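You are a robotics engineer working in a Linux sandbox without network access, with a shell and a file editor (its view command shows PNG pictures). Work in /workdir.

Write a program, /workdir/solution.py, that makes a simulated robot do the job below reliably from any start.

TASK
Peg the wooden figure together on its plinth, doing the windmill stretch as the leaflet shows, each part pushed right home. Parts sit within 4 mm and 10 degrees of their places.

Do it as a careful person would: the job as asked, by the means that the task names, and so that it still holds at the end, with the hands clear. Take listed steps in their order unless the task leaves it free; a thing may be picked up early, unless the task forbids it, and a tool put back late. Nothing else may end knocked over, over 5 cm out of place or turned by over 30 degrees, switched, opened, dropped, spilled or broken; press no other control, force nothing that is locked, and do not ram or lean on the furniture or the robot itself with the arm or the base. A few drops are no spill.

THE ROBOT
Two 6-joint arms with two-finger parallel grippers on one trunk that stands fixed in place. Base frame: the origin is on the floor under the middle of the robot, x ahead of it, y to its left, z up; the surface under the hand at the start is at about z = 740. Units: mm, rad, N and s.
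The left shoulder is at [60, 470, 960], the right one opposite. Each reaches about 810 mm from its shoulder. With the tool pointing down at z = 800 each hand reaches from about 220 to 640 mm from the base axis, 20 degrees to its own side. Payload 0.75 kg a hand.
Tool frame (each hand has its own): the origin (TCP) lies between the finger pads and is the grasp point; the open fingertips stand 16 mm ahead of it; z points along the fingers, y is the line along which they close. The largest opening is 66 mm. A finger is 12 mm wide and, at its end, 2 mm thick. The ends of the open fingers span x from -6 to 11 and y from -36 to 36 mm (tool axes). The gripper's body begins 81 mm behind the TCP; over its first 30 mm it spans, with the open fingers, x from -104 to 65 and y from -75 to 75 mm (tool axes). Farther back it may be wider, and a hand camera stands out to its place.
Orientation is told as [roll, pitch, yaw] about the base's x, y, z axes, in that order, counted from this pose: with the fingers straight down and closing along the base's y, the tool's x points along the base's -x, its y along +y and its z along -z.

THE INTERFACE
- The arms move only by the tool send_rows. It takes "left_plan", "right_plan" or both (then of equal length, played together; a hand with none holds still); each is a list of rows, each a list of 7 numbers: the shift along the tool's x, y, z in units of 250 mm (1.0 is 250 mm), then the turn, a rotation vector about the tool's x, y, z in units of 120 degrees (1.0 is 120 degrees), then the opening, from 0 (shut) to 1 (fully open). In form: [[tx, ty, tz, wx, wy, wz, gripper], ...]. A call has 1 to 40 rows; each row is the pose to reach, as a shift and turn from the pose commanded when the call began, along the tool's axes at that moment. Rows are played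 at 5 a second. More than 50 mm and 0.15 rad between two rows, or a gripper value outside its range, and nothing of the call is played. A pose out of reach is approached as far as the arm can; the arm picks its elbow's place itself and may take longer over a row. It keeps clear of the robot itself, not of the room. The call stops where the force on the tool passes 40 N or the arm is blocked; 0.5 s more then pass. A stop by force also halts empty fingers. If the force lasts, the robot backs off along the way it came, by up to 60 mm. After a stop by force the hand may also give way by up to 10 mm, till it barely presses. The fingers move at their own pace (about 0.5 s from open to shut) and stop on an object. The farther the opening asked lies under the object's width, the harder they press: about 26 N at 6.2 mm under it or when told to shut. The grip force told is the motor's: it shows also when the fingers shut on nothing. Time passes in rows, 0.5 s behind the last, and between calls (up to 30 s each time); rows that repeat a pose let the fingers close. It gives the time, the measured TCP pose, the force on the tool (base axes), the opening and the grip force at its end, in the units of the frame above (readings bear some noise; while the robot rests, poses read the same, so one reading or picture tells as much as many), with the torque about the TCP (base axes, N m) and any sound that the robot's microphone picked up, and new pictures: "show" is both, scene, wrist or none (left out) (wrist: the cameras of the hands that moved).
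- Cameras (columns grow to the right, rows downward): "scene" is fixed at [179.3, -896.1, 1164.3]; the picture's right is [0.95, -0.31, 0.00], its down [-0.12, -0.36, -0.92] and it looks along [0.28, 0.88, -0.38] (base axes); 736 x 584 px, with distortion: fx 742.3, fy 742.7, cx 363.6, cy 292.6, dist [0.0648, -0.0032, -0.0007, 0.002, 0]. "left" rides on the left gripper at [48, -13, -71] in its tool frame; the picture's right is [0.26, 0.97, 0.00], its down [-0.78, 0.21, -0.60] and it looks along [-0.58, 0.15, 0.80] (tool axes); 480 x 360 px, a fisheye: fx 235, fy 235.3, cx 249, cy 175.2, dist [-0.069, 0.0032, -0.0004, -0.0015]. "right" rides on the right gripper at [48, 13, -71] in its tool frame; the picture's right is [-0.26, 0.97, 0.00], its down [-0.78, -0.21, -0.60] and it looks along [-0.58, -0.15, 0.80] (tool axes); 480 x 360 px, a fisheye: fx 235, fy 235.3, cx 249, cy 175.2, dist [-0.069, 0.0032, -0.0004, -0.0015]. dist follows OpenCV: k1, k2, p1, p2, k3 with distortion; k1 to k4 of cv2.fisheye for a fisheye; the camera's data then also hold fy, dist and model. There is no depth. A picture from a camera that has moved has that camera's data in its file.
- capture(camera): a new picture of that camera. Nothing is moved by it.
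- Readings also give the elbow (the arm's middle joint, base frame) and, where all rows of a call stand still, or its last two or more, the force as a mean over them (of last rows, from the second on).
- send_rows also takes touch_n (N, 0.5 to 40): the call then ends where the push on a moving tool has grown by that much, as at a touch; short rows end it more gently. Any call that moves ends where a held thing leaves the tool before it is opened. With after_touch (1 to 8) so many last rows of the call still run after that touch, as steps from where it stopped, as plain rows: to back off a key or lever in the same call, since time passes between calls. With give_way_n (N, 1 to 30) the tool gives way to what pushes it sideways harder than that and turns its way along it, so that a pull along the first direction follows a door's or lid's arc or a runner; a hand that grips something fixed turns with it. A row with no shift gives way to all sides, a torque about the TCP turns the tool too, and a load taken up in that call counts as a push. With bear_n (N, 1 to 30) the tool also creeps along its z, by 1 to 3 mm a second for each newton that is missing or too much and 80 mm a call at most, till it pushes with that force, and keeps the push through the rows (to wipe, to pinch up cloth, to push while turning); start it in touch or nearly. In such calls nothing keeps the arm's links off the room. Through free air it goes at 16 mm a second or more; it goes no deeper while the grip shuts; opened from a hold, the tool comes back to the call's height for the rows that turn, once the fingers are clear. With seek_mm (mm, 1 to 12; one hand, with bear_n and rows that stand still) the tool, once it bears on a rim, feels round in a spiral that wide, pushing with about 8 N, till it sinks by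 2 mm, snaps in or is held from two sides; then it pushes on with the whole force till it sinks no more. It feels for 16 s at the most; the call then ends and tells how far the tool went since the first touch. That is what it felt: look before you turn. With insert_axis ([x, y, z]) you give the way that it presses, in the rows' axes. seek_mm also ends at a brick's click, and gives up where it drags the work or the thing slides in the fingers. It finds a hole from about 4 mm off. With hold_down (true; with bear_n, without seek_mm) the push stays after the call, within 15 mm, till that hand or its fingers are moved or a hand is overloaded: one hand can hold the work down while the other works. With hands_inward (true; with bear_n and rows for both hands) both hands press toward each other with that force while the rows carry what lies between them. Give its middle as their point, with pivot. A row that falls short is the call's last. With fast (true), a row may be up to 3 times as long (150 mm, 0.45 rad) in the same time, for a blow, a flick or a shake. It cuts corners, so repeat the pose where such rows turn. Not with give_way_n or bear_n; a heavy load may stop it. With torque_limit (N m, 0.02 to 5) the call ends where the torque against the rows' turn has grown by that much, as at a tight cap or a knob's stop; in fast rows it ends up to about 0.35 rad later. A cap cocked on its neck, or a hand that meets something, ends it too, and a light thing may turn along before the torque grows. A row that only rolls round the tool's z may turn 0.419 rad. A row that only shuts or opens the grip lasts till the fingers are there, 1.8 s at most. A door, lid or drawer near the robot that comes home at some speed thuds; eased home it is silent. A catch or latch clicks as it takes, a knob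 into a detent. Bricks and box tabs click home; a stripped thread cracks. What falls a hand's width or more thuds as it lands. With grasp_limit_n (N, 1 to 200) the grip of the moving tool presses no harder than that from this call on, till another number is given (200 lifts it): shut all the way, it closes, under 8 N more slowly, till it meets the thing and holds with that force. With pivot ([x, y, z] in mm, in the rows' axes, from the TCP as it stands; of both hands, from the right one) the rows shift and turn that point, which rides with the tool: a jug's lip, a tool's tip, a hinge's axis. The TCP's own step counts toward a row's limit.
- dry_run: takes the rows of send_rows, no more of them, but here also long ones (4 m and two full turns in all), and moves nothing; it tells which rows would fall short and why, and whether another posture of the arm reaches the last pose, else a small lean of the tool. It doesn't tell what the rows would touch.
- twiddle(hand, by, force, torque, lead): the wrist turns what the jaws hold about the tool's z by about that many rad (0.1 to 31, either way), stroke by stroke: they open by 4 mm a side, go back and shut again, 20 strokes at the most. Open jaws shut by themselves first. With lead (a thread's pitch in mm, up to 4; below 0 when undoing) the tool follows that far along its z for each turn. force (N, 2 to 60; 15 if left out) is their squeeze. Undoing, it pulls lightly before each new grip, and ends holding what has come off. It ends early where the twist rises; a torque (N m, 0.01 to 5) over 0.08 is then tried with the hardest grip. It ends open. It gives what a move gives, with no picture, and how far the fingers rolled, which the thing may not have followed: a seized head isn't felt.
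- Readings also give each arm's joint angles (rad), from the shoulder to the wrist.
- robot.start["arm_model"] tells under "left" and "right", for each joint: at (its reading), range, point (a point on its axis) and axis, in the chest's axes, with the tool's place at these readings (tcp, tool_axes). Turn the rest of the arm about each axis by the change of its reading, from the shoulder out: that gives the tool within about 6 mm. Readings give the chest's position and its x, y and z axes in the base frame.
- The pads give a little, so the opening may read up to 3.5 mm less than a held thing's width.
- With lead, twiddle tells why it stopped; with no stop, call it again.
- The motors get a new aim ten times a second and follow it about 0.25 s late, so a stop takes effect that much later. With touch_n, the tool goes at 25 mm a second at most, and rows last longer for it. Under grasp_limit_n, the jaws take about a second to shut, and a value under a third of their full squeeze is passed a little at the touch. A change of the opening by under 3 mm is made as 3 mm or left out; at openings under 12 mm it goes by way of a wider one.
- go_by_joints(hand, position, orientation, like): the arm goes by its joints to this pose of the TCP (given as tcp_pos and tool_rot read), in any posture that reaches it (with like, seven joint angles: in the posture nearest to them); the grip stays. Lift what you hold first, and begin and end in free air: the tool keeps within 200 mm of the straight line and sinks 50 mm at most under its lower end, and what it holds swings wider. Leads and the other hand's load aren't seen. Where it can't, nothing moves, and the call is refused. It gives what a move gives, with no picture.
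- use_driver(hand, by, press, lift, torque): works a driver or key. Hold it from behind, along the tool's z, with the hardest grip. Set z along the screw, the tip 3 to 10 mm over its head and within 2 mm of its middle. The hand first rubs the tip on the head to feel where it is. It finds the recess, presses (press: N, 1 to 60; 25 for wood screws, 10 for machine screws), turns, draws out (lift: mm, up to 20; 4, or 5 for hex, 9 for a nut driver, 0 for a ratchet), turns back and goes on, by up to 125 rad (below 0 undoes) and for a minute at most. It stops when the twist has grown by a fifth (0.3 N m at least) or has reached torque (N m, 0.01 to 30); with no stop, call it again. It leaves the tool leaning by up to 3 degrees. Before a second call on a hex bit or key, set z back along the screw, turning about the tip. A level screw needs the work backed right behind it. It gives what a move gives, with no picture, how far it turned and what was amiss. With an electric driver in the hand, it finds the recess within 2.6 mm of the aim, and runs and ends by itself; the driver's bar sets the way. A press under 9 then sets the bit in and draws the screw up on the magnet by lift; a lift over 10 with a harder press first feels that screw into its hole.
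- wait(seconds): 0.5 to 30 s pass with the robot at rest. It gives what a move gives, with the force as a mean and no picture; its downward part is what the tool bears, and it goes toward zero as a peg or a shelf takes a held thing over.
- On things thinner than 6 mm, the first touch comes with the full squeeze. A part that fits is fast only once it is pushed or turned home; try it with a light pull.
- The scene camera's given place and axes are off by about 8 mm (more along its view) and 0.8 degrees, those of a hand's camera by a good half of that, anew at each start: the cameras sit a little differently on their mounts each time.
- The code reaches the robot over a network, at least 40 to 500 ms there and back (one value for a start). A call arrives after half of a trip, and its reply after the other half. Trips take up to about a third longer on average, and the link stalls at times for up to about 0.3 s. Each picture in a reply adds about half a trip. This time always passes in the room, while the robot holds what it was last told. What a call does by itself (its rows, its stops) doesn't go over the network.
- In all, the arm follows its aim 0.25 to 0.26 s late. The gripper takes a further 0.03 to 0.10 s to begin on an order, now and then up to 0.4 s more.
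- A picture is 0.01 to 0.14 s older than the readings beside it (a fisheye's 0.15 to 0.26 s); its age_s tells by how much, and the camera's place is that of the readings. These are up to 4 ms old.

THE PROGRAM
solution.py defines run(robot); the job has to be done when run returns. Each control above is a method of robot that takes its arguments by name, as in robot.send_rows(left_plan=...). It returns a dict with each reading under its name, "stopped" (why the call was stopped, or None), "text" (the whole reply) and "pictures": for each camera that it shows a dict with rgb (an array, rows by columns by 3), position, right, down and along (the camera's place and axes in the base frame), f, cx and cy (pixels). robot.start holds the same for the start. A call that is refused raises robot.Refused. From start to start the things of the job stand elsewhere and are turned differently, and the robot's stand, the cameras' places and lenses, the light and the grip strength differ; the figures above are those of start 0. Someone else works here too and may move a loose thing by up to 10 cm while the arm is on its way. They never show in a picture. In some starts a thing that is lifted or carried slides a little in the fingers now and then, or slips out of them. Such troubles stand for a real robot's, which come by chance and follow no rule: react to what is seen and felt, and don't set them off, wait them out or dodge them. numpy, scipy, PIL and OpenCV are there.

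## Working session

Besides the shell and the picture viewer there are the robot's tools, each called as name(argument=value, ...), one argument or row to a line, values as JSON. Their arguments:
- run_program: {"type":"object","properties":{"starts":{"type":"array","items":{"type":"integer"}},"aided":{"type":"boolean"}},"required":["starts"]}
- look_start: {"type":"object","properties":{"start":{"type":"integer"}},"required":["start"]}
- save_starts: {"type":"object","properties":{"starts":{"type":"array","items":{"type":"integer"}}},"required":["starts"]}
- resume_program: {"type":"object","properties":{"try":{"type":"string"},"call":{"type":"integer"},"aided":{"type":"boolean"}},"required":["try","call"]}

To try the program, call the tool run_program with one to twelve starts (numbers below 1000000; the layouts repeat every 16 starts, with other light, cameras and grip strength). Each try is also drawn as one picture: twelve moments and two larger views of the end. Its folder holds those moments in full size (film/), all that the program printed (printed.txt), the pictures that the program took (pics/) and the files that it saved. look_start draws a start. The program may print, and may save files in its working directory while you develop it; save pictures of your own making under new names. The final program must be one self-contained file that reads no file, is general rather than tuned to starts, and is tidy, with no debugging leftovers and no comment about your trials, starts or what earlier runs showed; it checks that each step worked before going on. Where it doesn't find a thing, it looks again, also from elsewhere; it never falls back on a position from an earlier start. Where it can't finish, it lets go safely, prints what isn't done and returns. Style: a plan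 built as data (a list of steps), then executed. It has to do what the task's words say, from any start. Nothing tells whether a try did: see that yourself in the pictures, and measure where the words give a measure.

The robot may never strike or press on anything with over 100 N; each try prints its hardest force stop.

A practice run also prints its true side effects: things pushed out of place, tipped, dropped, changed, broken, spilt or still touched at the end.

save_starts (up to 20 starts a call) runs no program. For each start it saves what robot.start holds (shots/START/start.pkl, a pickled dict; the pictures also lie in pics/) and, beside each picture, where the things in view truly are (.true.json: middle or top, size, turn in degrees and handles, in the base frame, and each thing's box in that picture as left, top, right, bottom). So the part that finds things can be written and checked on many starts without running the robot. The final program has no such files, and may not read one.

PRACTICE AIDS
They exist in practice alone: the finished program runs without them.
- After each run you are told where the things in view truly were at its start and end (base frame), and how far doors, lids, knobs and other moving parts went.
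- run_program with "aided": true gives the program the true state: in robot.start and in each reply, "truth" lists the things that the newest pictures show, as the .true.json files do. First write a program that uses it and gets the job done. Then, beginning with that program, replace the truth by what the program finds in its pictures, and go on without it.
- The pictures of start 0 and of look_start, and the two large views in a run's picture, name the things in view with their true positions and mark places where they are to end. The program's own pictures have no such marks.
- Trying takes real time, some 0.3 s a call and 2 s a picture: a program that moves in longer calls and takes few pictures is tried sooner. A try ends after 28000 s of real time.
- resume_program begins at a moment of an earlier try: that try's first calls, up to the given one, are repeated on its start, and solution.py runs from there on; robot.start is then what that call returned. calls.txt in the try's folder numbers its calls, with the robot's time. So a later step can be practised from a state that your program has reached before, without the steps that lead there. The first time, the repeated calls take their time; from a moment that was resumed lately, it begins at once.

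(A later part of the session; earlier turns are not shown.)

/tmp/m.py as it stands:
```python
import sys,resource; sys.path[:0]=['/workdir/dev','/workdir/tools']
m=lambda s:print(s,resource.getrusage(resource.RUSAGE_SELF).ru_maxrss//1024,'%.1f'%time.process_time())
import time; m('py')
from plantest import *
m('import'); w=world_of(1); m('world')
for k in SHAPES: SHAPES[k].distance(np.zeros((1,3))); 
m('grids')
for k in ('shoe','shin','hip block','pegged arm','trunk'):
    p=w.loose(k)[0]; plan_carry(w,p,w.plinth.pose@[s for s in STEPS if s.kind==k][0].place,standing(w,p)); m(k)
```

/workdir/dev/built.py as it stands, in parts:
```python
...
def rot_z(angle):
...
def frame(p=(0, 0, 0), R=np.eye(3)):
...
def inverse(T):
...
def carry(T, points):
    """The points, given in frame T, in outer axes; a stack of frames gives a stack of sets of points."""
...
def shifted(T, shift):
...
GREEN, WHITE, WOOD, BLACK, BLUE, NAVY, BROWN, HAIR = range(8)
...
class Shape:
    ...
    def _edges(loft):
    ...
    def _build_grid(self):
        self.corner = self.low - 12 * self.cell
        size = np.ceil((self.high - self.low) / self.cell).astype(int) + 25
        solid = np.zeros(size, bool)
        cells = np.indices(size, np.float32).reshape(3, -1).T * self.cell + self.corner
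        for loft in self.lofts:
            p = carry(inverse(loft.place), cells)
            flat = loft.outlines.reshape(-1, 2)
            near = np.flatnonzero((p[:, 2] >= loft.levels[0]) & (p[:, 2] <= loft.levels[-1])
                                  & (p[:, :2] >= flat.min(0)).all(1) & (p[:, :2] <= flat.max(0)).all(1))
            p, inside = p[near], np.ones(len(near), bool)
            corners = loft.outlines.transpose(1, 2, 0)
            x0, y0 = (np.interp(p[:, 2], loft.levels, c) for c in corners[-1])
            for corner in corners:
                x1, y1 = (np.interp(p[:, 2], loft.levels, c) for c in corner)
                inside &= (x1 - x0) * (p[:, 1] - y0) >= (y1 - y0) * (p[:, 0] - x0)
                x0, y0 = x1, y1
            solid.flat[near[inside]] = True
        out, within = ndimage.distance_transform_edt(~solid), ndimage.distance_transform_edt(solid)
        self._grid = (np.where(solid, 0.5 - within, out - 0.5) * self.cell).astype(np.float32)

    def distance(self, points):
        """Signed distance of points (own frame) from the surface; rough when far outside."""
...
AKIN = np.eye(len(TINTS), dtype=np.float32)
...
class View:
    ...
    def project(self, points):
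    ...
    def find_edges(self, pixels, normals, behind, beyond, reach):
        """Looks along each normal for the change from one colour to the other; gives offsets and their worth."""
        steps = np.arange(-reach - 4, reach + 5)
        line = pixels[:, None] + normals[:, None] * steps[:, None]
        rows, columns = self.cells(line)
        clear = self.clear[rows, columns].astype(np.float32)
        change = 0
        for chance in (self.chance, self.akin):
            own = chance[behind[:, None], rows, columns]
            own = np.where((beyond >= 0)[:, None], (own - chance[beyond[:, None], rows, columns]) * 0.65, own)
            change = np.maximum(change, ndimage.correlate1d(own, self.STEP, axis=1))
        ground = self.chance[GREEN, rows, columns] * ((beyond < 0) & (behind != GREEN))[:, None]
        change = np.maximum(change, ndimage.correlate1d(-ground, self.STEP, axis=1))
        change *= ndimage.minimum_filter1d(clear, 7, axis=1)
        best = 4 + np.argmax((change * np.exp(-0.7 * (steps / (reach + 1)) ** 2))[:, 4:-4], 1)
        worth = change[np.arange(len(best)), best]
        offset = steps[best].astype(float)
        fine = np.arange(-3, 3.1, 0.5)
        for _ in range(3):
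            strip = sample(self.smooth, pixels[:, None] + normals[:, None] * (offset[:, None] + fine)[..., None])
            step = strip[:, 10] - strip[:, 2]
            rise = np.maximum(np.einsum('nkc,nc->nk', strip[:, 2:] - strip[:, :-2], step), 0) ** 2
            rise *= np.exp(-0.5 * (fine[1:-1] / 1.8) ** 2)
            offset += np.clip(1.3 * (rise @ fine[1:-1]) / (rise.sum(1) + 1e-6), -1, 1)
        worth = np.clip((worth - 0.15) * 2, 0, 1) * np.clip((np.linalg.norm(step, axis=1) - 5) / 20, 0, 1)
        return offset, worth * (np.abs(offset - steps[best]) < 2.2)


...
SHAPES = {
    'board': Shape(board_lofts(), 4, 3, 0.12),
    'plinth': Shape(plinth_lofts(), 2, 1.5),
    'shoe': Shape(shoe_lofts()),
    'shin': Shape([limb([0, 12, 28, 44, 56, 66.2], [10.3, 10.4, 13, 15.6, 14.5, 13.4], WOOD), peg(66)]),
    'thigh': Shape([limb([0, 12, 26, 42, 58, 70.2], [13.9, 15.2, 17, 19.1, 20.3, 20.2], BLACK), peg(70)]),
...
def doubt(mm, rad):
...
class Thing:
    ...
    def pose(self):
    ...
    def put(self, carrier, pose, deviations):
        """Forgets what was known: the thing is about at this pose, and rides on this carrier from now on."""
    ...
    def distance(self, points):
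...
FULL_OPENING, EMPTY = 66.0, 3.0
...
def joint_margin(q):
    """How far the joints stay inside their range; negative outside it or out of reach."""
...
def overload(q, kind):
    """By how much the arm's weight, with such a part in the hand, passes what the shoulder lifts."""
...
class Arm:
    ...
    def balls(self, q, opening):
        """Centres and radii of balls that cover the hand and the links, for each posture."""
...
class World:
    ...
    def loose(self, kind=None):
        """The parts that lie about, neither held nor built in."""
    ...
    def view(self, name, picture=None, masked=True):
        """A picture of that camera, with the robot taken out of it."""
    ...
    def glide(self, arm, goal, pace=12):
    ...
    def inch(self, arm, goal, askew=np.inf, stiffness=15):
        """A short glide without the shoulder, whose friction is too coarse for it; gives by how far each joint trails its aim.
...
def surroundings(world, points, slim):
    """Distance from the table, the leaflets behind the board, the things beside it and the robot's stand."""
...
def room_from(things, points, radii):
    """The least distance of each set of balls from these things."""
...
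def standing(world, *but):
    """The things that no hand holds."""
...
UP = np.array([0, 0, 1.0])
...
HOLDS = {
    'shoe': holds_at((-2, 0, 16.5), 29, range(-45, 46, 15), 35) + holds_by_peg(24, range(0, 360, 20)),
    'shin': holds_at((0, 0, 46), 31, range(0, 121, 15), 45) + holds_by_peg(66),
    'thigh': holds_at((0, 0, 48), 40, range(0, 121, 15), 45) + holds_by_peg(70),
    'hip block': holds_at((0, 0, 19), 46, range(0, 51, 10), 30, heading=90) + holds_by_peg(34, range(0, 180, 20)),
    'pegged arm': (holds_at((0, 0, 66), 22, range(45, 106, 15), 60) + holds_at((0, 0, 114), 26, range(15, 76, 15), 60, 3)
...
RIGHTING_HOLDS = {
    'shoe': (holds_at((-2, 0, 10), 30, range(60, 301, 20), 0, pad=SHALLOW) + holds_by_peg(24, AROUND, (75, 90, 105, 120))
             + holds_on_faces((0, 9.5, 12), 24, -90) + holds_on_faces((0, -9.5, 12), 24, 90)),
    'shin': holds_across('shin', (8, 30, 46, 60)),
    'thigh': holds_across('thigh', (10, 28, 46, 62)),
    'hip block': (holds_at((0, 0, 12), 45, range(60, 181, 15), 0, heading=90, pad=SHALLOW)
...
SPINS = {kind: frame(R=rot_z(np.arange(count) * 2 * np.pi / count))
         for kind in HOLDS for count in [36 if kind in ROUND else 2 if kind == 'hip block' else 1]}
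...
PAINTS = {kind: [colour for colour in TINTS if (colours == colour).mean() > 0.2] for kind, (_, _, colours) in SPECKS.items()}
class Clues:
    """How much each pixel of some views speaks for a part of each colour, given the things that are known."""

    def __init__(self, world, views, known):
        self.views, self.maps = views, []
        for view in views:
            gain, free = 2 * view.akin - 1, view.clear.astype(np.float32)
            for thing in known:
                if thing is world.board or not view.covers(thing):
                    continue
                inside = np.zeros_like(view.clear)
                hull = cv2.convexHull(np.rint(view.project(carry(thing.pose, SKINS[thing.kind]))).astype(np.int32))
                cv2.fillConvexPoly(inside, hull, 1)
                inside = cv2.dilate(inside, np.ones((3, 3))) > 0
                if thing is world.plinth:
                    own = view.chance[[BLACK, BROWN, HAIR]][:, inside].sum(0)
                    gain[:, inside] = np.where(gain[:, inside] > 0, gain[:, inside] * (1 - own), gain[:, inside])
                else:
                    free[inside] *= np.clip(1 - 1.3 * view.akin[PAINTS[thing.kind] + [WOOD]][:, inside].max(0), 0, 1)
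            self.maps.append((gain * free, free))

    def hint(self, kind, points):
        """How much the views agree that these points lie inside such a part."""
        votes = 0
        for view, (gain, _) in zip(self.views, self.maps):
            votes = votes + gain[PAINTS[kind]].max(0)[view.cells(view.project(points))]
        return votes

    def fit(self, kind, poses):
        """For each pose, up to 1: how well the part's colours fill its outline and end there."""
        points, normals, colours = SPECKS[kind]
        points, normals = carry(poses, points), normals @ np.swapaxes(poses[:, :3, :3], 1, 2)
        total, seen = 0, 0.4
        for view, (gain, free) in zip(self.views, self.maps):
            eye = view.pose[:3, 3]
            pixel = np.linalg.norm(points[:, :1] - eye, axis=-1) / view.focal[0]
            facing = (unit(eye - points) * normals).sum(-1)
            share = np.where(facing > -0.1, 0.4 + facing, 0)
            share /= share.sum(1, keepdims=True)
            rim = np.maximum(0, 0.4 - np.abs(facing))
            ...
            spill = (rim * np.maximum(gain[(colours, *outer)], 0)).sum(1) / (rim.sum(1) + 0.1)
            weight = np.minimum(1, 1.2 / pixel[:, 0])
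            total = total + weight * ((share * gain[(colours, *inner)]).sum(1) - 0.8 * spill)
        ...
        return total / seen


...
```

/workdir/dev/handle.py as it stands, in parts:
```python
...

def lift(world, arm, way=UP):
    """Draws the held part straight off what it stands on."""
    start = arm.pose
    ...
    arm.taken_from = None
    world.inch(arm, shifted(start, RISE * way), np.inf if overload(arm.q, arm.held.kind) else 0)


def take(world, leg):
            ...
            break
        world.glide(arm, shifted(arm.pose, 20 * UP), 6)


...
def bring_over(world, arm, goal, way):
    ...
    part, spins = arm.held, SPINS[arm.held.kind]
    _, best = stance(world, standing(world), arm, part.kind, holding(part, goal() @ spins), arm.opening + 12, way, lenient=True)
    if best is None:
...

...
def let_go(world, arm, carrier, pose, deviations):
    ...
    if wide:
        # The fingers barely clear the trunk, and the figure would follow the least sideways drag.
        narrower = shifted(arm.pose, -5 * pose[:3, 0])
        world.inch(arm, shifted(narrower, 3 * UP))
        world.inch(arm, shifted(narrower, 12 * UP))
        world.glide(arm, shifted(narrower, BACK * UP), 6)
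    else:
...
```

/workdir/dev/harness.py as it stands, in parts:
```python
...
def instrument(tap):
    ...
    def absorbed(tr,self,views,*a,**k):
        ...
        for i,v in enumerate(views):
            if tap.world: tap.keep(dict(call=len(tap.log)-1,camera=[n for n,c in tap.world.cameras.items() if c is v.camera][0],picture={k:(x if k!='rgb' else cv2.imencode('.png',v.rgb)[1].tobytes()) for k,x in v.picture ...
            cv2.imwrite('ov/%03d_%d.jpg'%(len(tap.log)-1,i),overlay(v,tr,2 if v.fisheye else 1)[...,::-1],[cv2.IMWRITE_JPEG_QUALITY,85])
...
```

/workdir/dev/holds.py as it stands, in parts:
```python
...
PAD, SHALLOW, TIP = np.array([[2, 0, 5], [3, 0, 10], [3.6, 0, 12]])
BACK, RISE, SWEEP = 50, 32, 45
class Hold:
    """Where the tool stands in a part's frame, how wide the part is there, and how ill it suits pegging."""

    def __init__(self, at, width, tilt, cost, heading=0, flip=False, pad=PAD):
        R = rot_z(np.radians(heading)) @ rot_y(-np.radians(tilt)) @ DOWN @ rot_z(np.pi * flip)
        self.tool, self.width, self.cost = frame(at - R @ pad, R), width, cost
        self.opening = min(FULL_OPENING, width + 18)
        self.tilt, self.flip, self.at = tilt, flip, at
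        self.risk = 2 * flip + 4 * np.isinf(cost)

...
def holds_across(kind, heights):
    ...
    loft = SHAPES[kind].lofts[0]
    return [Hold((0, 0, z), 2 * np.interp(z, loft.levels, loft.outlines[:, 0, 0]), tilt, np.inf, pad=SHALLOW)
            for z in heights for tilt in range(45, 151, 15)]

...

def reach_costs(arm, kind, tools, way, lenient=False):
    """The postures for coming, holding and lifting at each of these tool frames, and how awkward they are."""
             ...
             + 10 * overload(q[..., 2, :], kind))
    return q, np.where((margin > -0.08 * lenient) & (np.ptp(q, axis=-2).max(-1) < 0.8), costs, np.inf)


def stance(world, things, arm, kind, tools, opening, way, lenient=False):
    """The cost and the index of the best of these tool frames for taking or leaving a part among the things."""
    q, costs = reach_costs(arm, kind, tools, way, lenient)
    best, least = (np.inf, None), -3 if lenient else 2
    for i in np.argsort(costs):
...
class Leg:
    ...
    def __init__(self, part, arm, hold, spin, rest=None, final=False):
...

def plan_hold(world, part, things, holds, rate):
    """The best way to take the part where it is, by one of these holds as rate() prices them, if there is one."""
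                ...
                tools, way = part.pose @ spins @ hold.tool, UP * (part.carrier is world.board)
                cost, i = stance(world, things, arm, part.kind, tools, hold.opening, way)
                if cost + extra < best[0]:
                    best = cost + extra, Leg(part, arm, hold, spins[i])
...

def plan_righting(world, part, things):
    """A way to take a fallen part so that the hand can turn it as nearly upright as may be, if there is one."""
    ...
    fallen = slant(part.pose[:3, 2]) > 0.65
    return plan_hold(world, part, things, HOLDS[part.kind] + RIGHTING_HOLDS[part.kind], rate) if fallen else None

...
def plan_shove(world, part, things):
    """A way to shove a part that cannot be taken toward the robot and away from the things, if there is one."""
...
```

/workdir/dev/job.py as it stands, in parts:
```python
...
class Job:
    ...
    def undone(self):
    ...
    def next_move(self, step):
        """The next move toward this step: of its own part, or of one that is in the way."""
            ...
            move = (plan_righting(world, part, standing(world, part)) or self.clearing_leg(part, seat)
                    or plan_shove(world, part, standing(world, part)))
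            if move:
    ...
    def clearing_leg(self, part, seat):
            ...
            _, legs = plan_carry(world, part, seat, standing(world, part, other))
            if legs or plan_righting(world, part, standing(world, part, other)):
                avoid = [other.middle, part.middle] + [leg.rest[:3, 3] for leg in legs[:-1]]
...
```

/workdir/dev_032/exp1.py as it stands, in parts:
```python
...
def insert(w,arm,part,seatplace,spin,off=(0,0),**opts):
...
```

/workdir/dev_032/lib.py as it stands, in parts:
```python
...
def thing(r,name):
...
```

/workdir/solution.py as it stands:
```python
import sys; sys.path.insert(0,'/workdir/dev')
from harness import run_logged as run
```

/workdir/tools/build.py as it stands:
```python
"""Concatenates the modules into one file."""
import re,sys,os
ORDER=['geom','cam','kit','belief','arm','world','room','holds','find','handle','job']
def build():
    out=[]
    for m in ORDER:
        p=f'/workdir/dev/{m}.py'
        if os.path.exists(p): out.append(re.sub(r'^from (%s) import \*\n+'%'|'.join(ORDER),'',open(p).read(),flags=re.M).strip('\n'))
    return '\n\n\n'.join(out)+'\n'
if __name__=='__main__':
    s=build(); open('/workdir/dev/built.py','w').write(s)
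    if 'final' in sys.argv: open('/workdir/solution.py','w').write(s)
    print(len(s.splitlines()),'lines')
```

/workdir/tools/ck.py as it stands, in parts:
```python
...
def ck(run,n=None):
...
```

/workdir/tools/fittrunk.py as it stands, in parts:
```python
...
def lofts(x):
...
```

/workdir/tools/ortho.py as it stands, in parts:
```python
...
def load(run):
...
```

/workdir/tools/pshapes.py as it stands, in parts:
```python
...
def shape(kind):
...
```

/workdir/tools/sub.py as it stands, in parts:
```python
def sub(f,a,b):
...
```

```bash
cd /workdir; python3 - <<'E'
import json,glob,numpy as np
O=[(410,-125),(510,-125),(410,-175),(510,-125),(460,-125),(460,25),(510,-75),(460,-75),(460,-175),(460,-75),(460,-75),(410,-175),(460,-75),(410,-175),(410,-125),(460,-125)]
for s in range(16):
    T={}
    for f in glob.glob(f'shots/{s}/pics/*.true.json'):
        d=json.load(open(f))
        for t in (d if isinstance(d,list) else d.get('things',d)): T[t['name'],tuple(t['centre'])]=t
    p=np.r_[O[s],0]
    print(s,O[s],[(t['name'][-9:],(np.array(t['centre'])-p)[:2].astype(int).tolist(),t['yaw']+90) for t in T.values() if not any(k in t['name'] for k in ('shoe','shin','thigh','hip','arm','trunk','head','plinth','kit board'))])
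E
grep -h -i leaflet runs/03[23]*/printed.txt | head; python3 - <<'E'
import pickle,glob,numpy as np
O=[(410,-125),(510,-125),(410,-175),(510,-125),(460,-125),(460,25),(510,-75),(460,-75),(460,-175),(460,-75),(460,-75),(410,-175),(460,-75),(410,-175),(410,-125),(460,-125)]
S={}
for f in sorted(glob.glob('/workdir/runs/*/log.pkl')):
    s=int(f.split('start')[1].split('/')[0])%16
    try: L=pickle.load(open(f,'rb'))
    except Exception: continue
    for _,_,r in L[:40]:
        for t in r.get('truth',[]) or []:
            if not any(k in t['name'] for k in ('shoe','shin','thigh','hip','arm','trunk','head','plinth','kit board')):
                S.setdefault(s,{})[t['name'],tuple((np.array(t['centre'][:2])-O[s]).astype(int)//10)]=(t['name'],(np.array(t['centre'][:2])-O[s]).astype(int).tolist(),t['yaw']+90,t['size'])
for s in sorted(S): print(s,[v if 'leafl' in v[0] and v[3][0]!=420 else v[:3] for v in S[s].values()])
E
```

```text
0 (410, -125) [('e leaflet', [351, -93], -9.0), ('ding disc', [-90, -400], 0.0), ('ding disc', [28, -400], 0.0)]
1 (510, -125) []
2 (410, -175) [('ding disc', [28, -400], 0.0), ('ding disc', [-90, -400], 0.0), ('e leaflet', [357, 63], 12.0)]
3 (510, -125) [('sage knob', [-119, -615], 180.0), ('sage knob', [-119, -555], 180.0), ('sage knob', [-119, -675], 180.0), ('sage knob', [-119, -495], 180.0), ('e housing', [1, -585], 0.0)]
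4 (460, -125) [('ding disc', [-90, -400], 0.0), ('ding disc', [28, -400], 0.0)]
5 (460, 25) [('ding disc', [-90, -400], 0.0), ('ding disc', [28, -400], 0.0)]
6 (510, -75) [('ding disc', [-90, -400], 0.0)]
7 (460, -75) [('sage knob', [-119, -675], 180.0), ('sage knob', [-119, -615], 180.0), ('sage knob', [-119, -555], 180.0), ('e housing', [1, -585], 0.0), ('sage knob', [-119, -495], 180.0)]
8 (460, -175) [('sage knob', [-119, -615], 180.0), ('sage knob', [-119, -555], 180.0), ('sage knob', [-119, -675], 180.0), ('sage knob', [-119, -495], 180.0), ('e housing', [1, -585], 0.0)]
9 (460, -75) [('sage knob', [-119, -675], 180.0), ('sage knob', [-119, -615], 180.0), ('sage knob', [-119, -555], 180.0), ('sage knob', [-119, -495], 180.0), ('e housing', [1, -585], 0.0)]
10 (460, -75) [('ding disc', [-90, -400], 0.0)]
11 (410, -175) [('e leaflet', [332, -50], -2.0), ('ding disc', [28, -400], 0.0), ('dler gear', [135, -385], 0.0)]
12 (460, -75) [('sage knob', [-119, -675], 180.0), ('sage knob', [-119, -615], 180.0), ('sage knob', [-119, -555], 180.0), ('e housing', [1, -585], 0.0)]
13 (410, -175) []
14 (410, -125) []
15 (460, -125) [('ding disc', [-90, -400], 0.0), ('ding disc', [28, -400], 0.0)]Traceback (most recent call last):
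  File "<stdin>", line 8, in <module>
ValueError: too many values to unpack (expected 3)
```

```bash
cd /workdir; python3 tools/build.py; cat > /tmp/a.py <<'E'
import sys; sys.path.insert(0,'/workdir/tools')
from ck import *
j=ck('033_start59'); w=j.world
part=[p for p in w.loose('thigh')][0]; pl=inverse(w.board.pose)@part.pose; print(pl[:3,3],pl[:3,2],part.middle)
pa=w.loose('pegged arm')[0]
things=standing(w,part,pa); arm=w.arms['left']
for h in HOLDS['thigh']+RIGHTING_HOLDS['thigh']:
    q,c=reach_costs(arm,part.kind,part.pose@SPINS[part.kind]@h.tool,UP)
    for i in np.flatnonzero(np.isfinite(c)):
        P,r=arm.balls(q[i],h.opening); S=surroundings(w,P,r==0)-r-3*(r>0)
        f,p=S[:,r==0].min(),S[:,r>0].min()
        if min(f,p)>-4: print(h.at,h.tilt,h.flip,i,'%.1f'%c[i],'f %.1f p %.1f'%(f,p),[(t.kind,round(room_from([t],P,r+3*(r>0)).min())) for t in things if room_from([t],P,r+3*(r>0)).min()<4])
E
python3 /tmp/a.py
```

```text
2430 lines
[198.2 252.9   5.4] [1.  0.2 0.1] [649.4  86.9 759.5]
(0, 0, 10) 120 False 25 5.8 f -3.5 p 27.5 [('board', -2), ('trunk', -14)]
(0, 0, 28) 120 False 24 5.2 f -1.2 p 24.4 [('board', 2), ('trunk', 2)]
(0, 0, 28) 135 False 24 6.3 f -3.9 p 1.1 [('board', -4), ('trunk', -21)]
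(0, 0, 46) 120 False 24 6.1 f -0.0 p 26.5 []
(0, 0, 46) 135 False 24 6.9 f 0.2 p 3.2 [('board', -5), ('trunk', -11)]
(0, 0, 62) 135 False 23 7.2 f -2.7 p 0.7 [('board', -2)]
```

```bash
cd /workdir; cat > /tmp/a.py <<'E'
import sys; sys.path.insert(0,'/workdir/tools')
from ck import *
j=ck('033_start59'); w=j.world
part=[p for p in w.loose('thigh')][0]
pa=w.loose('pegged arm')[0]
things=standing(w,part,pa); arm=w.arms['left']
loft=SHAPES['thigh'].lofts[0]
SP=frame(R=rot_z(np.radians(np.arange(0,360,5))))
for z in (28,37,46,54):
  for t in (112,120,127,135):
    h=Hold((0,0,z),2*np.interp(z, loft.levels, loft.outlines[:, 0, 0]),t,np.inf,pad=TIP); h.opening=h.width+12
    q,c=reach_costs(arm,part.kind,part.pose@SP@h.tool,UP,True)
    for i in np.flatnonzero(np.isfinite(c)):
        P,r=arm.balls(q[i],h.opening); S=surroundings(w,P,r==0)-r-3*(r>0)
        f,p=S[:,r==0].min(),S[:,r>0].min(); th=room_from(things,P,r+3*(r>0)).min()
        if min(f,p,th)>1.5: print(h.at,h.tilt,i,'%.1f'%c[i],'f %.1f p %.1f th %.1f'%(f,p,th),'margin',joint_margin(q[i]).round(2)*100,'closing slope %.0f'%np.degrees(np.arcsin((part.pose@SP[i]@h.tool)[2,1])),'ov',overload(q[i],'thigh'))
E
python3 /tmp/a.py
```

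```text
(0, 0, 28) 112 48 5.3 f 2.0 p 27.2 th 7.0 margin [ 5. 23. 11.] closing slope -25 ov [0. 0. 0.]
(0, 0, 28) 112 49 6.7 f 3.9 p 28.0 th 9.3 margin [ 0. 21.  6.] closing slope -20 ov [0.1 0.  0. ]
(0, 0, 28) 112 50 9.8 f 5.8 p 28.1 th 7.2 margin [-7. 15. -1.] closing slope -15 ov [0.2 0.  0.2]
(0, 0, 28) 120 48 5.0 f 1.8 p 26.2 th 4.2 margin [ 8. 12. 14.] closing slope -25 ov [0. 0. 0.]
(0, 0, 37) 112 48 6.0 f 2.5 p 20.1 th 11.6 margin [ 2. 23.  8.] closing slope -25 ov [0.1 0.  0. ]
(0, 0, 37) 112 49 8.6 f 4.5 p 20.9 th 15.5 margin [-3. 18.  2.] closing slope -20 ov [0.2 0.  0.2]
(0, 0, 37) 120 48 5.5 f 2.4 p 27.2 th 8.6 margin [ 5. 13. 12.] closing slope -25 ov [0. 0. 0.]
(0, 0, 37) 120 49 6.2 f 4.3 p 30.0 th 5.0 margin [ 2. 22.  8.] closing slope -20 ov [0. 0. 0.]
(0, 0, 46) 112 48 7.8 f 3.2 p 13.0 th 19.5 margin [-1. 20.  5.] closing slope -25 ov [0.2 0.  0.1]
(0, 0, 46) 112 49 10.6 f 5.2 p 13.7 th 18.7 margin [-8. 16. -2.] closing slope -20 ov [0.3 0.  0.3]
(0, 0, 46) 120 48 5.9 f 3.0 p 28.2 th 12.6 margin [ 3. 14.  9.] closing slope -25 ov [0. 0. 0.]
(0, 0, 46) 120 49 7.6 f 5.0 p 31.1 th 10.3 margin [-1. 20.  5.] closing slope -20 ov [0.1 0.  0.1]
(0, 0, 46) 120 50 10.4 f 7.2 p 32.0 th 6.1 margin [-8. 15. -2.] closing slope -15 ov [0.3 0.  0.2]
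(0, 0, 46) 127 48 6.1 f 2.9 p 17.5 th 2.2 margin [ 4. 13. 10.] closing slope -25 ov [0. 0. 0.]
(0, 0, 54) 112 47 7.2 f 1.9 p 5.2 th 20.9 margin [-0. 17.  6.] closing slope -30 ov [0.1 0.  0.1]
(0, 0, 54) 112 48 9.5 f 3.8 p 6.6 th 24.8 margin [-5. 18.  1.] closing slope -25 ov [0.3 0.  0.2]
(0, 0, 54) 120 47 6.1 f 1.7 p 23.3 th 13.8 margin [ 3.  2. 10.] closing slope -30 ov [0. 0. 0.]
(0, 0, 54) 120 48 6.9 f 3.7 p 24.8 th 18.8 margin [ 0. 15.  7.] closing slope -25 ov [0.1 0.  0.1]
(0, 0, 54) 120 49 9.2 f 5.7 p 25.6 th 16.3 margin [-4. 18.  2.] closing slope -20 ov [0.2 0.  0.2]
(0, 0, 54) 127 47 6.2 f 1.7 p 15.7 th 7.0 margin [4. 3. 9.] closing slope -30 ov [0. 0. 0.]
(0, 0, 54) 127 48 6.5 f 3.6 p 18.4 th 7.6 margin [ 1. 13.  8.] closing slope -25 ov [0. 0. 0.]
(0, 0, 54) 127 49 7.8 f 5.7 p 20.9 th 3.8 margin [-2. 19.  5.] closing slope -20 ov [0.1 0.  0.1]
```

```bash
cd /workdir; cat > /tmp/e.py <<'E'
import sys; sys.path.insert(0,'/workdir/tools')
from sub import sub
H='/workdir/dev/holds.py'
sub(H,'''    def __init__(self, at, width, tilt, cost, heading=0, flip=False, pad=PAD):''','''    def __init__(self, at, width, tilt, cost, heading=0, flip=False, pad=PAD, spare=18):''')
sub(H,'''min(FULL_OPENING, width + 18)''','''min(FULL_OPENING, width + spare)''')
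sub(H,'''self.risk = 2 * flip + 4 * np.isinf(cost)''','''self.risk = 2 * flip + 4 * np.isinf(cost) + (18 - spare) / 2''')
sub(H,'''    return [Hold((0, 0, z), 2 * np.interp(z, loft.levels, loft.outlines[:, 0, 0]), tilt, np.inf, pad=SHALLOW)
            for z in heights for tilt in range(45, 151, 15)]''','''    widths = 2 * np.interp(heights, loft.levels, loft.outlines[:, 0, 0])
    kinds = [(range(45, 151, 15), 0, SHALLOW, 18), (range(45, 151, 8), 0, TIP, 12), (range(49, 151, 8), 5, TIP, 12)]
    return [Hold((0, 0, z), width, tilt, np.inf, heading, False, pad, spare)
            for z, width in zip(heights, widths) for tilts, heading, pad, spare in kinds for tilt in tilts]''')
sub(H,'''def reach_costs(arm, kind, tools, way, lenient=False):''','''def reach_costs(arm, kind, tools, way, daring=0):''')
sub(H,'''-0.08 * lenient''','''-0.08 * daring''')
sub(H,'''def stance(world, things, arm, kind, tools, opening, way, lenient=False):
    """The cost and the index of the best of these tool frames for taking or leaving a part among the things."""
    q, costs = reach_costs(arm, kind, tools, way, lenient)
    best, least = (np.inf, None), -3 if lenient else 2''','''def stance(world, things, arm, kind, tools, opening, way, daring=0):
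    """The cost and the index of the best of these tool frames for taking or leaving a part among the things.

    With daring, up to 1, it may do with less room and go nearer to the ends of the arm's reach.
    """
    q, costs = reach_costs(arm, kind, tools, way, daring)
    best, least = (np.inf, None), 2 - 5 * daring''')
sub(H,'''def plan_hold(world, part, things, holds, rate):''','''def plan_hold(world, part, things, holds, rate, daring=0):''')
sub(H,'''hold.opening, way)
                if cost + extra''','''hold.opening, way, daring)
                if cost + extra''')
sub(H,'''def plan_righting(world, part, things):''','''def plan_righting(world, part, things, daring=0):''')
sub(H,'''RIGHTING_HOLDS[part.kind], rate) if fallen else None''','''RIGHTING_HOLDS[part.kind], rate, daring) if fallen else None''')
D='/workdir/dev/handle.py'
sub(D,'''arm.opening + 12, way, lenient=True)''','''arm.opening + 12, way, daring=1)''')
sub(D,'''        # The fingers barely clear the trunk, and the figure would follow the least sideways drag.
        narrower = shifted(arm.pose, -5 * pose[:3, 0])
        world.inch(arm, shifted(narrower, 3 * UP))
        world.inch(arm, shifted(narrower, 12 * UP))
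        world.glide(arm, shifted(narrower, BACK * UP), 6)''','''        # The fingers barely clear the trunk: they slide down and along it, to where it is narrower, before they rise.
        start = arm.pose
        for shift in ((-5, 0, -8), (-16, 0, -6), (-18, 0, 10)):
            world.inch(arm, shifted(start, pose[:3, :3] @ shift))
        hoist(world, arm, shifted(arm.pose, (BACK - 10) * UP))''')
sub(D,'''def lift(world, arm, way=UP):''','''def hoist(world, arm, goal):
    """Raises the tool to the goal, without the shoulder if that is overloaded."""
    world.inch(arm, goal, np.inf if overload(arm.q, arm.held and arm.held.kind) else 0)


def lift(world, arm, way=UP):''')
sub(D,'''    world.inch(arm, shifted(start, RISE * way), np.inf if overload(arm.q, arm.held.kind) else 0)''','''    hoist(world, arm, shifted(start, RISE * way))''')
sub(D,'''        world.glide(arm, shifted(arm.pose, 20 * UP), 6)''','''        hoist(world, arm, shifted(arm.pose, 20 * UP))''')
J='/workdir/dev/job.py'
sub(J,'''                    or plan_shove(world, part, standing(world, part)))''','''                    or plan_righting(world, part, standing(world, part), 0.4) or plan_shove(world, part, standing(world, part)))''')
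sub(J,'''            if legs or plan_righting(world, part, standing(world, part, other)):''','''            if legs or plan_righting(world, part, standing(world, part, other), 0.4):''')
E
python3 /tmp/e.py; python3 tools/build.py; cat > /tmp/a.py <<'E'
import sys; sys.path.insert(0,'/workdir/tools')
from ck import *
j=ck('033_start59'); w=j.world
t=time.time()
m=j.next_move(j.undone()[0]); print(m.part.kind,m.arm.hand,m.hold.at,m.hold.tilt,m.rest is not None and (inverse(w.board.pose)@m.rest)[:3,3],time.time()-t)
m.part.put(w.board,m.rest,doubt(1,.01))
m=j.next_move(j.undone()[0]); print(m.part.kind,m.arm.hand,m.hold.at,m.hold.tilt,m.hold.opening,m.rest,time.time()-t)
E
python3 /tmp/a.py
```

```text
2430 linesTraceback (most recent call last):
  File "/tmp/e.py", line 4, in <module>
    sub(H,'''    def __init__(self, at, width, tilt, cost, heading=0, flip=False, pad=PAD):''','''    def __init__(self, at, width, tilt, cost, heading=0, flip=False, pad=PAD, spare=18):''')
    ~~~^^^^^^^^^^^^^^^^^^^^^^^^^^^^^^^^^^^^^^^^^^^^^^^^^^^^^^^^^^^^^^^^^^^^^^^^^^^^^^^^^^^^^^^^^^^^^^^^^^^^^^^^^^^^^^^^^^^^^^^^^^^^^^^^^^^^^^^^^^^^^^^^^^^^^^^^^^^^^^^^^^^^^^^^^^^^^^^^^^^^^^^
  File "/workdir/tools/sub.py", line 2, in sub
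    s=open('/workdir/dev/'+f).read(); assert s.count(a)==1,(f,a,s.count(a)); open('/workdir/dev/'+f,'w').write(s.replace(a,b))
      ~~~~^^^^^^^^^^^^^^^^^^^
FileNotFoundError: [Errno 2] No such file or directory: '/workdir/dev//workdir/dev/holds.py'
Traceback (most recent call last):
  File "/tmp/a.py", line 5, in <module>
    m=j.next_move(j.undone()[0]); print(m.part.kind,m.arm.hand,m.hold.at,m.hold.tilt,m.rest is not None and (inverse(w.board.pose)@m.rest)[:3,3],time.time()-t)
  File "/workdir/dev/built.py", line 2275, in next_move
    raise Trouble(f'there is no way to carry the {step.kind}')
built.Trouble: there is no way to carry the thigh
```

```bash
cd /workdir; sed -i "s#'/workdir/dev/\([a-z]*\).py'#'\1.py'#" /tmp/e.py; python3 /tmp/e.py; python3 tools/build.py; python3 /tmp/a.py
```

```text
2440 lines
pegged arm left (0, 0, 114) 30 [-25. 100.  -0.] 5.998256683349609
thigh left (0, 0, 28) 109 46.525 None 7.095539331436157
```

```bash
cd /workdir; cp -r dev dev_035; grep -n "akin\|\.chance\|\.rgb" dev/{geom,cam,kit,belief,arm,world,room,holds,find,handle,job,harness}.py | cut -c1-190; cat tools/findtest.py | head -30
```

```text
dev/cam.py:41:        self.rgb = np.asarray(picture['rgb'])
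dev/cam.py:46:        height, width = self.rgb.shape[:2]
dev/cam.py:52:        self.smooth = cv2.GaussianBlur(self.rgb.astype(np.float32), (0, 0), 0.7)
dev/cam.py:69:        self.chance = odds / (odds.sum(0) + 3e-4)
dev/cam.py:70:        self.akin = np.tensordot(AKIN, self.chance, 1)
dev/cam.py:144:        for chance in (self.chance, self.akin):
dev/cam.py:148:        ground = self.chance[GREEN, rows, columns] * ((beyond < 0) & (behind != GREEN))[:, None]
dev/world.py:60:        rays, chance = view.rays(np.c_[columns, rows]).astype(np.float32), view.chance[:, rows, columns]
dev/holds.py:102:    """The cost and the index of the best of these tool frames for taking or leaving a part among the things.
dev/find.py:16:        votes = sum((2 * view.chance[colour][at] - 1) * view.clear[at] for view, at in cells)
dev/find.py:48:            gain, free = 2 * view.akin - 1, view.clear.astype(np.float32)
dev/find.py:57:                    own = view.chance[[BLACK, BROWN, HAIR]][:, inside].sum(0)
dev/find.py:60:                    free[inside] *= np.clip(1 - 1.3 * view.akin[PAINTS[thing.kind] + [WOOD]][:, inside].max(0), 0, 1)
dev/handle.py:3:# ---------------------------------------------------------------- taking and setting down
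dev/harness.py:34:    im=cv2.resize(view.rgb,None,fx=s,fy=s,interpolation=cv2.INTER_CUBIC)
dev/harness.py:70:            if tap.world: tap.keep(dict(call=len(tap.log)-1,camera=[n for n,c in tap.world.cameras.items() if c is v.camera][0],picture={k:(x if k!='rgb' else cv2.imencode(
dev/harness.py:78:    def taking(w,leg,*a):
dev/harness.py:92:    wrap(B,'grasp',taking,lambda r,w,leg,*a:tap.say('   holds',leg.arm.opening,'grip',[x[2][leg.arm.hand+'_grip_force'] for x in tap.log[-3:] if x[0]=='send_rows']))
import sys; sys.path[:0]=['/workdir/dev','/workdir/tools']
from harness import *
from summ import truth
import glob,ortho
def load_views(run,sel=None):
    V=load_views(f'/workdir/runs/{run}/views.pkl'); out=[]; b=Belief()
    for d in (V if sel is None else sel(V)):
        p=dict(d['picture']); p['rgb']=cv2.imdecode(np.frombuffer(p['rgb'],np.uint8),1)
        v=View(p,Thing(b,'camera',d['pose']),d['green']); v.clear=np.unpackbits(d['clear'])[:v.clear.size].reshape(v.clear.shape); v.d=d; out.append(v)
    return out
ORDER=['trunk','hip block','pegged arm','wristband arm','thigh','thigh','shin','shin','head','shoe','shoe']
if __name__=='__main__':
  for run in sys.argv[1:]:
    s=int(run.split('start')[1]); T=truth(s%16)
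    views=load_views(run,lambda V:[d for d in V if len(d['things'])==2][3:])
    class W: pass
    w=W(); w.rng=np.random.default_rng(0); b=Belief(); w.board,w.plinth=w.things=[Thing(b,k,P) for k,P in views[-1].d['things'][:2]]
    o=[np.array(t['centre'])-[140,265,72] for t in T if t['name']=='pegged arm'][0]; t0=time.time(); out=[]
    for kind in ORDER:
        sure,pose,dev=find_part(w,views,kind,w.things); part=Thing(b,kind,pose); w.things.append(part)
        P=frame(o)@inverse(w.board.pose)@pose; mid=carry(P,part.shape.centre if kind!='trunk' else [38,0,58.5])
        t=min([t for t in T if KIND.get(t['name'])==kind],key=lambda t:np.linalg.norm(t['centre']-mid))
        yaw=(np.degrees(np.arctan2(P[1,0],P[0,0]))-t['yaw']-90+90)%180-90 if kind=='hip block' else (np.degrees(np.arctan2(P[1,0],P[0,0]))-t['yaw']-90+180)%360-180
        out.append('%s %.2f d%.0f%s%s'%(kind[:5],sure,np.linalg.norm(mid-t['centre']),'' if kind in ROUND else ' y%.0f'%yaw,'' if dev is STANDING and not t['tilt'] else ' T%.0f/%d'%(np.degrees(np.arccos(P[2,2])),t['tilt'])))
    print(run,'%.0fs'%(time.time()-t0),' | '.join(out))
    print('    extra:',' '.join('%s %.2f'%(k[:5],find_part(w,views,k,w.things)[0]) for k in ('thigh','shin','head','shoe','hip block')),flush=True)
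```

```bash
cd /workdir; cat > /tmp/e.py <<'E'
import sys; sys.path.insert(0,'/workdir/tools')
from sub import sub
sub('cam.py','''        self.rgb = np.asarray(picture['rgb'])
''','''        self.smooth = cv2.GaussianBlur(np.asarray(picture['rgb'], np.float32), (0, 0), 0.7)
''')
sub('cam.py','''self.rgb.shape[:2]''','''self.smooth.shape[:2]''')
sub('cam.py','''        self.smooth = cv2.GaussianBlur(self.rgb.astype(np.float32), (0, 0), 0.7)
''','')
sub('cam.py','''        self.chance = odds / (odds.sum(0) + 3e-4)
        self.akin = np.tensordot(AKIN, self.chance, 1)
''','''        odds *= 255 / (odds.sum(0) + 3e-4)
        self._chance = np.rint(odds, out=odds).astype(np.uint8)

    def chance(self, rows=slice(None), columns=slice(None)):
        """How likely these pixels are to show each of the materials."""
        return self._chance[:, rows, columns] / np.float32(255)
''')
sub('cam.py','''        change = 0
        for chance in (self.chance, self.akin):
            own = chance[behind[:, None], rows, columns]
            own = np.where((beyond >= 0)[:, None], (own - chance[beyond[:, None], rows, columns]) * 0.65, own)
            change = np.maximum(change, ndimage.correlate1d(own, self.STEP, axis=1))
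        ground = self.chance[GREEN, rows, columns] * ((beyond < 0) & (behind != GREEN))[:, None]
''','''        change, plain, each = 0, self.chance(rows, columns), np.arange(len(pixels))
        for chance in (plain, np.tensordot(AKIN, plain, 1)):
            own = chance[behind, each]
            own = np.where((beyond >= 0)[:, None], (own - chance[beyond, each]) * 0.65, own)
            change = np.maximum(change, ndimage.correlate1d(own, self.STEP, axis=1))
        ground = plain[GREEN] * ((beyond < 0) & (behind != GREEN))[:, None]
''')
sub('cam.py','''        worth = change[np.arange(len(best)), best]''','''        worth = change[each, best]''')
sub('world.py','view.chance[:, rows, columns]','view.chance(rows, columns)')
sub('find.py','view.chance[colour][at]','view.chance(*at)[colour]')
sub('find.py','''            gain, free = 2 * view.akin - 1, view.clear.astype(np.float32)
''','''            chance = view.chance()
            akin = np.tensordot(AKIN, chance, 1)
            gain, free = 2 * akin - 1, view.clear.astype(np.float32)
''')
sub('find.py','view.chance[[BLACK, BROWN, HAIR]][:, inside]','chance[:, inside][[BLACK, BROWN, HAIR]]')
sub('find.py','view.akin[PAINTS[thing.kind] + [WOOD]][:, inside]','akin[:, inside][PAINTS[thing.kind] + [WOOD]]')
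sub('find.py','''            self.maps.append((gain * free, free))''','''            free *= 100
            gain *= free
            self.maps.append((np.rint(gain, out=gain).astype(np.int8), np.rint(free).astype(np.int8)))''')
sub('find.py','''"""How much each pixel of some views speaks for a part of each colour, given the things that are known."""''','''"""How much each pixel of some views speaks for a part of each colour, in percent, given the things that are known."""''')
sub('find.py','''votes + gain[PAINTS[kind]].max(0)[view.cells(view.project(points))]''','''votes + gain[PAINTS[kind]].max(0)[view.cells(view.project(points))] / 100''')
sub('find.py','''            weight = np.minimum(1, 1.2 / pixel[:, 0])''','''            weight = np.minimum(1, 1.2 / pixel[:, 0]) / 100''')
sub('geom.py','''        cells = np.indices(size, np.float32).reshape(3, -1).T * self.cell + self.corner
        for loft in self.lofts:
            p = carry(inverse(loft.place), cells)
            flat = loft.outlines.reshape(-1, 2)
            near = np.flatnonzero((p[:, 2] >= loft.levels[0]) & (p[:, 2] <= loft.levels[-1])
                                  & (p[:, :2] >= flat.min(0)).all(1) & (p[:, :2] <= flat.max(0)).all(1))
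            p, inside = p[near], np.ones(len(near), bool)
''','''        for loft in self.lofts:
            ends = (self._edges(loft)[0] - self.corner) / self.cell
            cells = np.mgrid[tuple(slice(int(a), int(b) + 2) for a, b in zip(ends.min(0), ends.max(0)))].reshape(3, -1)
            p = carry(inverse(loft.place), cells.T * self.cell + self.corner)
            inside = (p[:, 2] >= loft.levels[0]) & (p[:, 2] <= loft.levels[-1])
''')
sub('geom.py','''            solid.flat[near[inside]] = True
        out, within = ndimage.distance_transform_edt(~solid), ndimage.distance_transform_edt(solid)
        self._grid = (np.where(solid, 0.5 - within, out - 0.5) * self.cell).astype(np.float32)
''','''            solid[tuple(cells[:, inside])] = True
        self._grid = np.float32(ndimage.distance_transform_edt(~solid) - 0.5) * self.cell
        self._grid[solid] = (0.5 - ndimage.distance_transform_edt(solid)[solid]) * self.cell
''')
sub('harness.py','im=cv2.resize(view.rgb,',"im=cv2.resize(np.asarray(view.picture['rgb']),")
sub('harness.py',"cv2.imencode('.png',v.rgb)","cv2.imencode('.png',np.asarray(x))")
E
python3 /tmp/e.py; python3 tools/build.py; python3 /tmp/m.py | sed -n '3,4p;16,30p'; python3 - <<'E'
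import sys,importlib.util,numpy as np
def L(p,n):
    s=importlib.util.spec_from_file_location(n,p); m=importlib.util.module_from_spec(s); s.loader.exec_module(m); return m
A=L('/workdir/dev_035/built.py','A'); B=L('/workdir/dev/built.py','B')
for k in A.SHAPES:
    A.SHAPES[k].distance(np.zeros((1,3))); B.SHAPES[k].distance(np.zeros((1,3))); d=np.abs(A.SHAPES[k]._grid-B.SHAPES[k]._grid); print(k,d.max(),(d>1e-3).mean(),B.SHAPES[k]._grid.dtype,end=' | ')
E
```

```text
2445 lines
built {'VmHWM': 190, 'RssAnon': 107, 'RssFile': 46} 2.1
('board', (139, 225, 51)) {'VmHWM': 230, 'RssAnon': 89, 'RssFile': 46} 2.4
ck {'VmHWM': 230, 'RssAnon': 142, 'RssFile': 46} 2.8
plan {'VmHWM': 230, 'RssAnon': 142, 'RssFile': 48} 6.0
loaded {'VmHWM': 230, 'RssAnon': 142, 'RssFile': 48} 6.0
views {'VmHWM': 230, 'RssAnon': 178, 'RssFile': 50} 6.9
find {'VmHWM': 297, 'RssAnon': 177, 'RssFile': 52} 8.6
route {'VmHWM': 297, 'RssAnon': 177, 'RssFile': 52} 8.6
board 7.6293945e-06 0.0 float32 | plinth 3.8146973e-06 0.0 float32 | shoe 0.0 0.0 float32 | shin 0.0 0.0 float32 | thigh 0.0 0.0 float32 | hip block 0.0 0.0 float32 | pegged arm 0.0 0.0 float32 | trunk 7.6293945e-06 0.0 float32 | wristband arm 0.0 0.0 float32 | head 0.0 0.0 float32 | finger + 0.0 0.0 float32 | finger - 0.0 0.0 float32 | 
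```

```bash
cd /workdir; sed -i 's/^def load_views(run,sel=None):/import harness\ndef load_views(run,sel=None):/; s/V=load_views(f/V=harness.load_views(f/' tools/findtest.py; python3 tools/findtest.py 033_start59 033_start57 2>&1 | tail -8
```

```text
033_start59 6s trunk 1.36 d4 y-0 | hip b 1.51 d3 y0 | pegge 1.40 d4 | wrist 1.52 d3 | thigh 1.03 d17 T112/84 | thigh 0.59 d309 T81/0 | shin 1.47 d2 | shin 1.13 d2 | head 1.16 d2 | shoe 1.29 d2 y-1 | shoe 1.00 d4 y2
    extra: thigh 1.02 shin 0.44 head 0.37 shoe 0.42 hip b 0.28
033_start57 6s trunk 1.32 d2 y1 T29/29 | hip b 1.43 d1 y0 | pegge 1.58 d2 | wrist 1.49 d2 | thigh 1.28 d2 | thigh 1.12 d1 | shin 1.48 d1 | shin 1.29 d1 | head 1.45 d1 | shoe 1.32 d1 y-1 | shoe 1.06 d2 y2
    extra: thigh 0.64 shin 0.54 head 0.49 shoe 0.40 hip b 0.82
```

```bash
cd /workdir; sed "s#/workdir/dev'#/workdir/dev_035'#" tools/findtest.py > /tmp/ft.py; python3 /tmp/ft.py 033_start59 033_start57 2>&1 | tail -8; grep find runs/033_start59/notes.txt | head -24 | cut -c1-150
```

```text
033_start59 8s trunk 1.36 d4 y-0 | hip b 1.50 d3 y0 | pegge 1.37 d4 | wrist 1.52 d3 | thigh 1.13 d4 T82/84 | thigh 0.59 d302 T90/0 | shin 1.47 d2 | shin 1.11 d2 | head 1.16 d2 | shoe 1.30 d2 y-0 | shoe 1.03 d3 y2
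    extra: thigh 0.98 shin 0.52 head 0.44 shoe 0.41 hip b 0.22
033_start57 6s trunk 1.33 d3 y1 T29/29 | hip b 1.44 d1 y0 | pegge 1.56 d2 | wrist 1.49 d2 | thigh 1.30 d2 | thigh 1.12 d1 | shin 1.48 d1 | shin 1.29 d1 | head 1.45 d1 | shoe 1.33 d1 y-1 | shoe 1.11 d2 y1
    extra: thigh 0.66 shin 0.65 head 0.48 shoe 0.49 hip b 0.83
[18]    find trunk 1.45 7 views [499.7  -1.5 808.2] tilt 0 true [498   0 807] yaw0 tilt0 foot749
[18]    find hip block 1.50 7 views [ 552.2 -320.6  772.1] tilt 0 true [ 550 -320  771] yaw0 tilt0 foot749
[18]    find pegged arm 1.52 7 views [550.2  88.1 822.1] tilt 0 true [550  90 821] yaw0 tilt0 foot749
[18]    find wristband arm 1.53 7 views [ 562.5 -430.2  813.6] tilt 0 true [ 560 -430  813] yaw0 tilt0 foot749
[18]    find thigh 1.15 7 views [648.3  85.8 759.8] tilt 83 true [649  89 759] yaw4 tilt84 foot726
[18]    find thigh 0.58 7 views [ 433.5 -567.6  764.5] tilt 103 true [ 267 -318  789] yaw2 tilt0 foot749
[18]    find shin 1.45 7 views [ 403.3 -284.9  788.1] tilt 0 true [ 401 -285  787] yaw52 tilt0 foot749
[18]    find shin 1.32 7 views [ 280.5 -247.1  788.1] tilt 0 true [ 279 -247  787] yaw-79 tilt0 foot749
[18]    find head 1.21 7 views [ 360.  -343.4  780.6] tilt 0 true [ 357 -343  780] yaw185 tilt0 foot749
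[18]    find shoe 1.23 7 views [ 488.7 -424.4  767.1] tilt 0 true [ 486 -424  766] yaw29 tilt0 foot749
[18]    find shoe 1.28 7 views [390.8  95.8 769.7] tilt 3 true [390  98 766] yaw264 tilt0 foot749
[18]    find thigh 1.00 7 views [ 270.3 -318.4  790.1] tilt 0 true [ 267 -318  789] yaw2 tilt0 foot749
[20]    find thigh 1.19 8 views [ 269.8 -318.   789.9] tilt 0 true [ 267 -318  789] yaw2 tilt0 foot749
```

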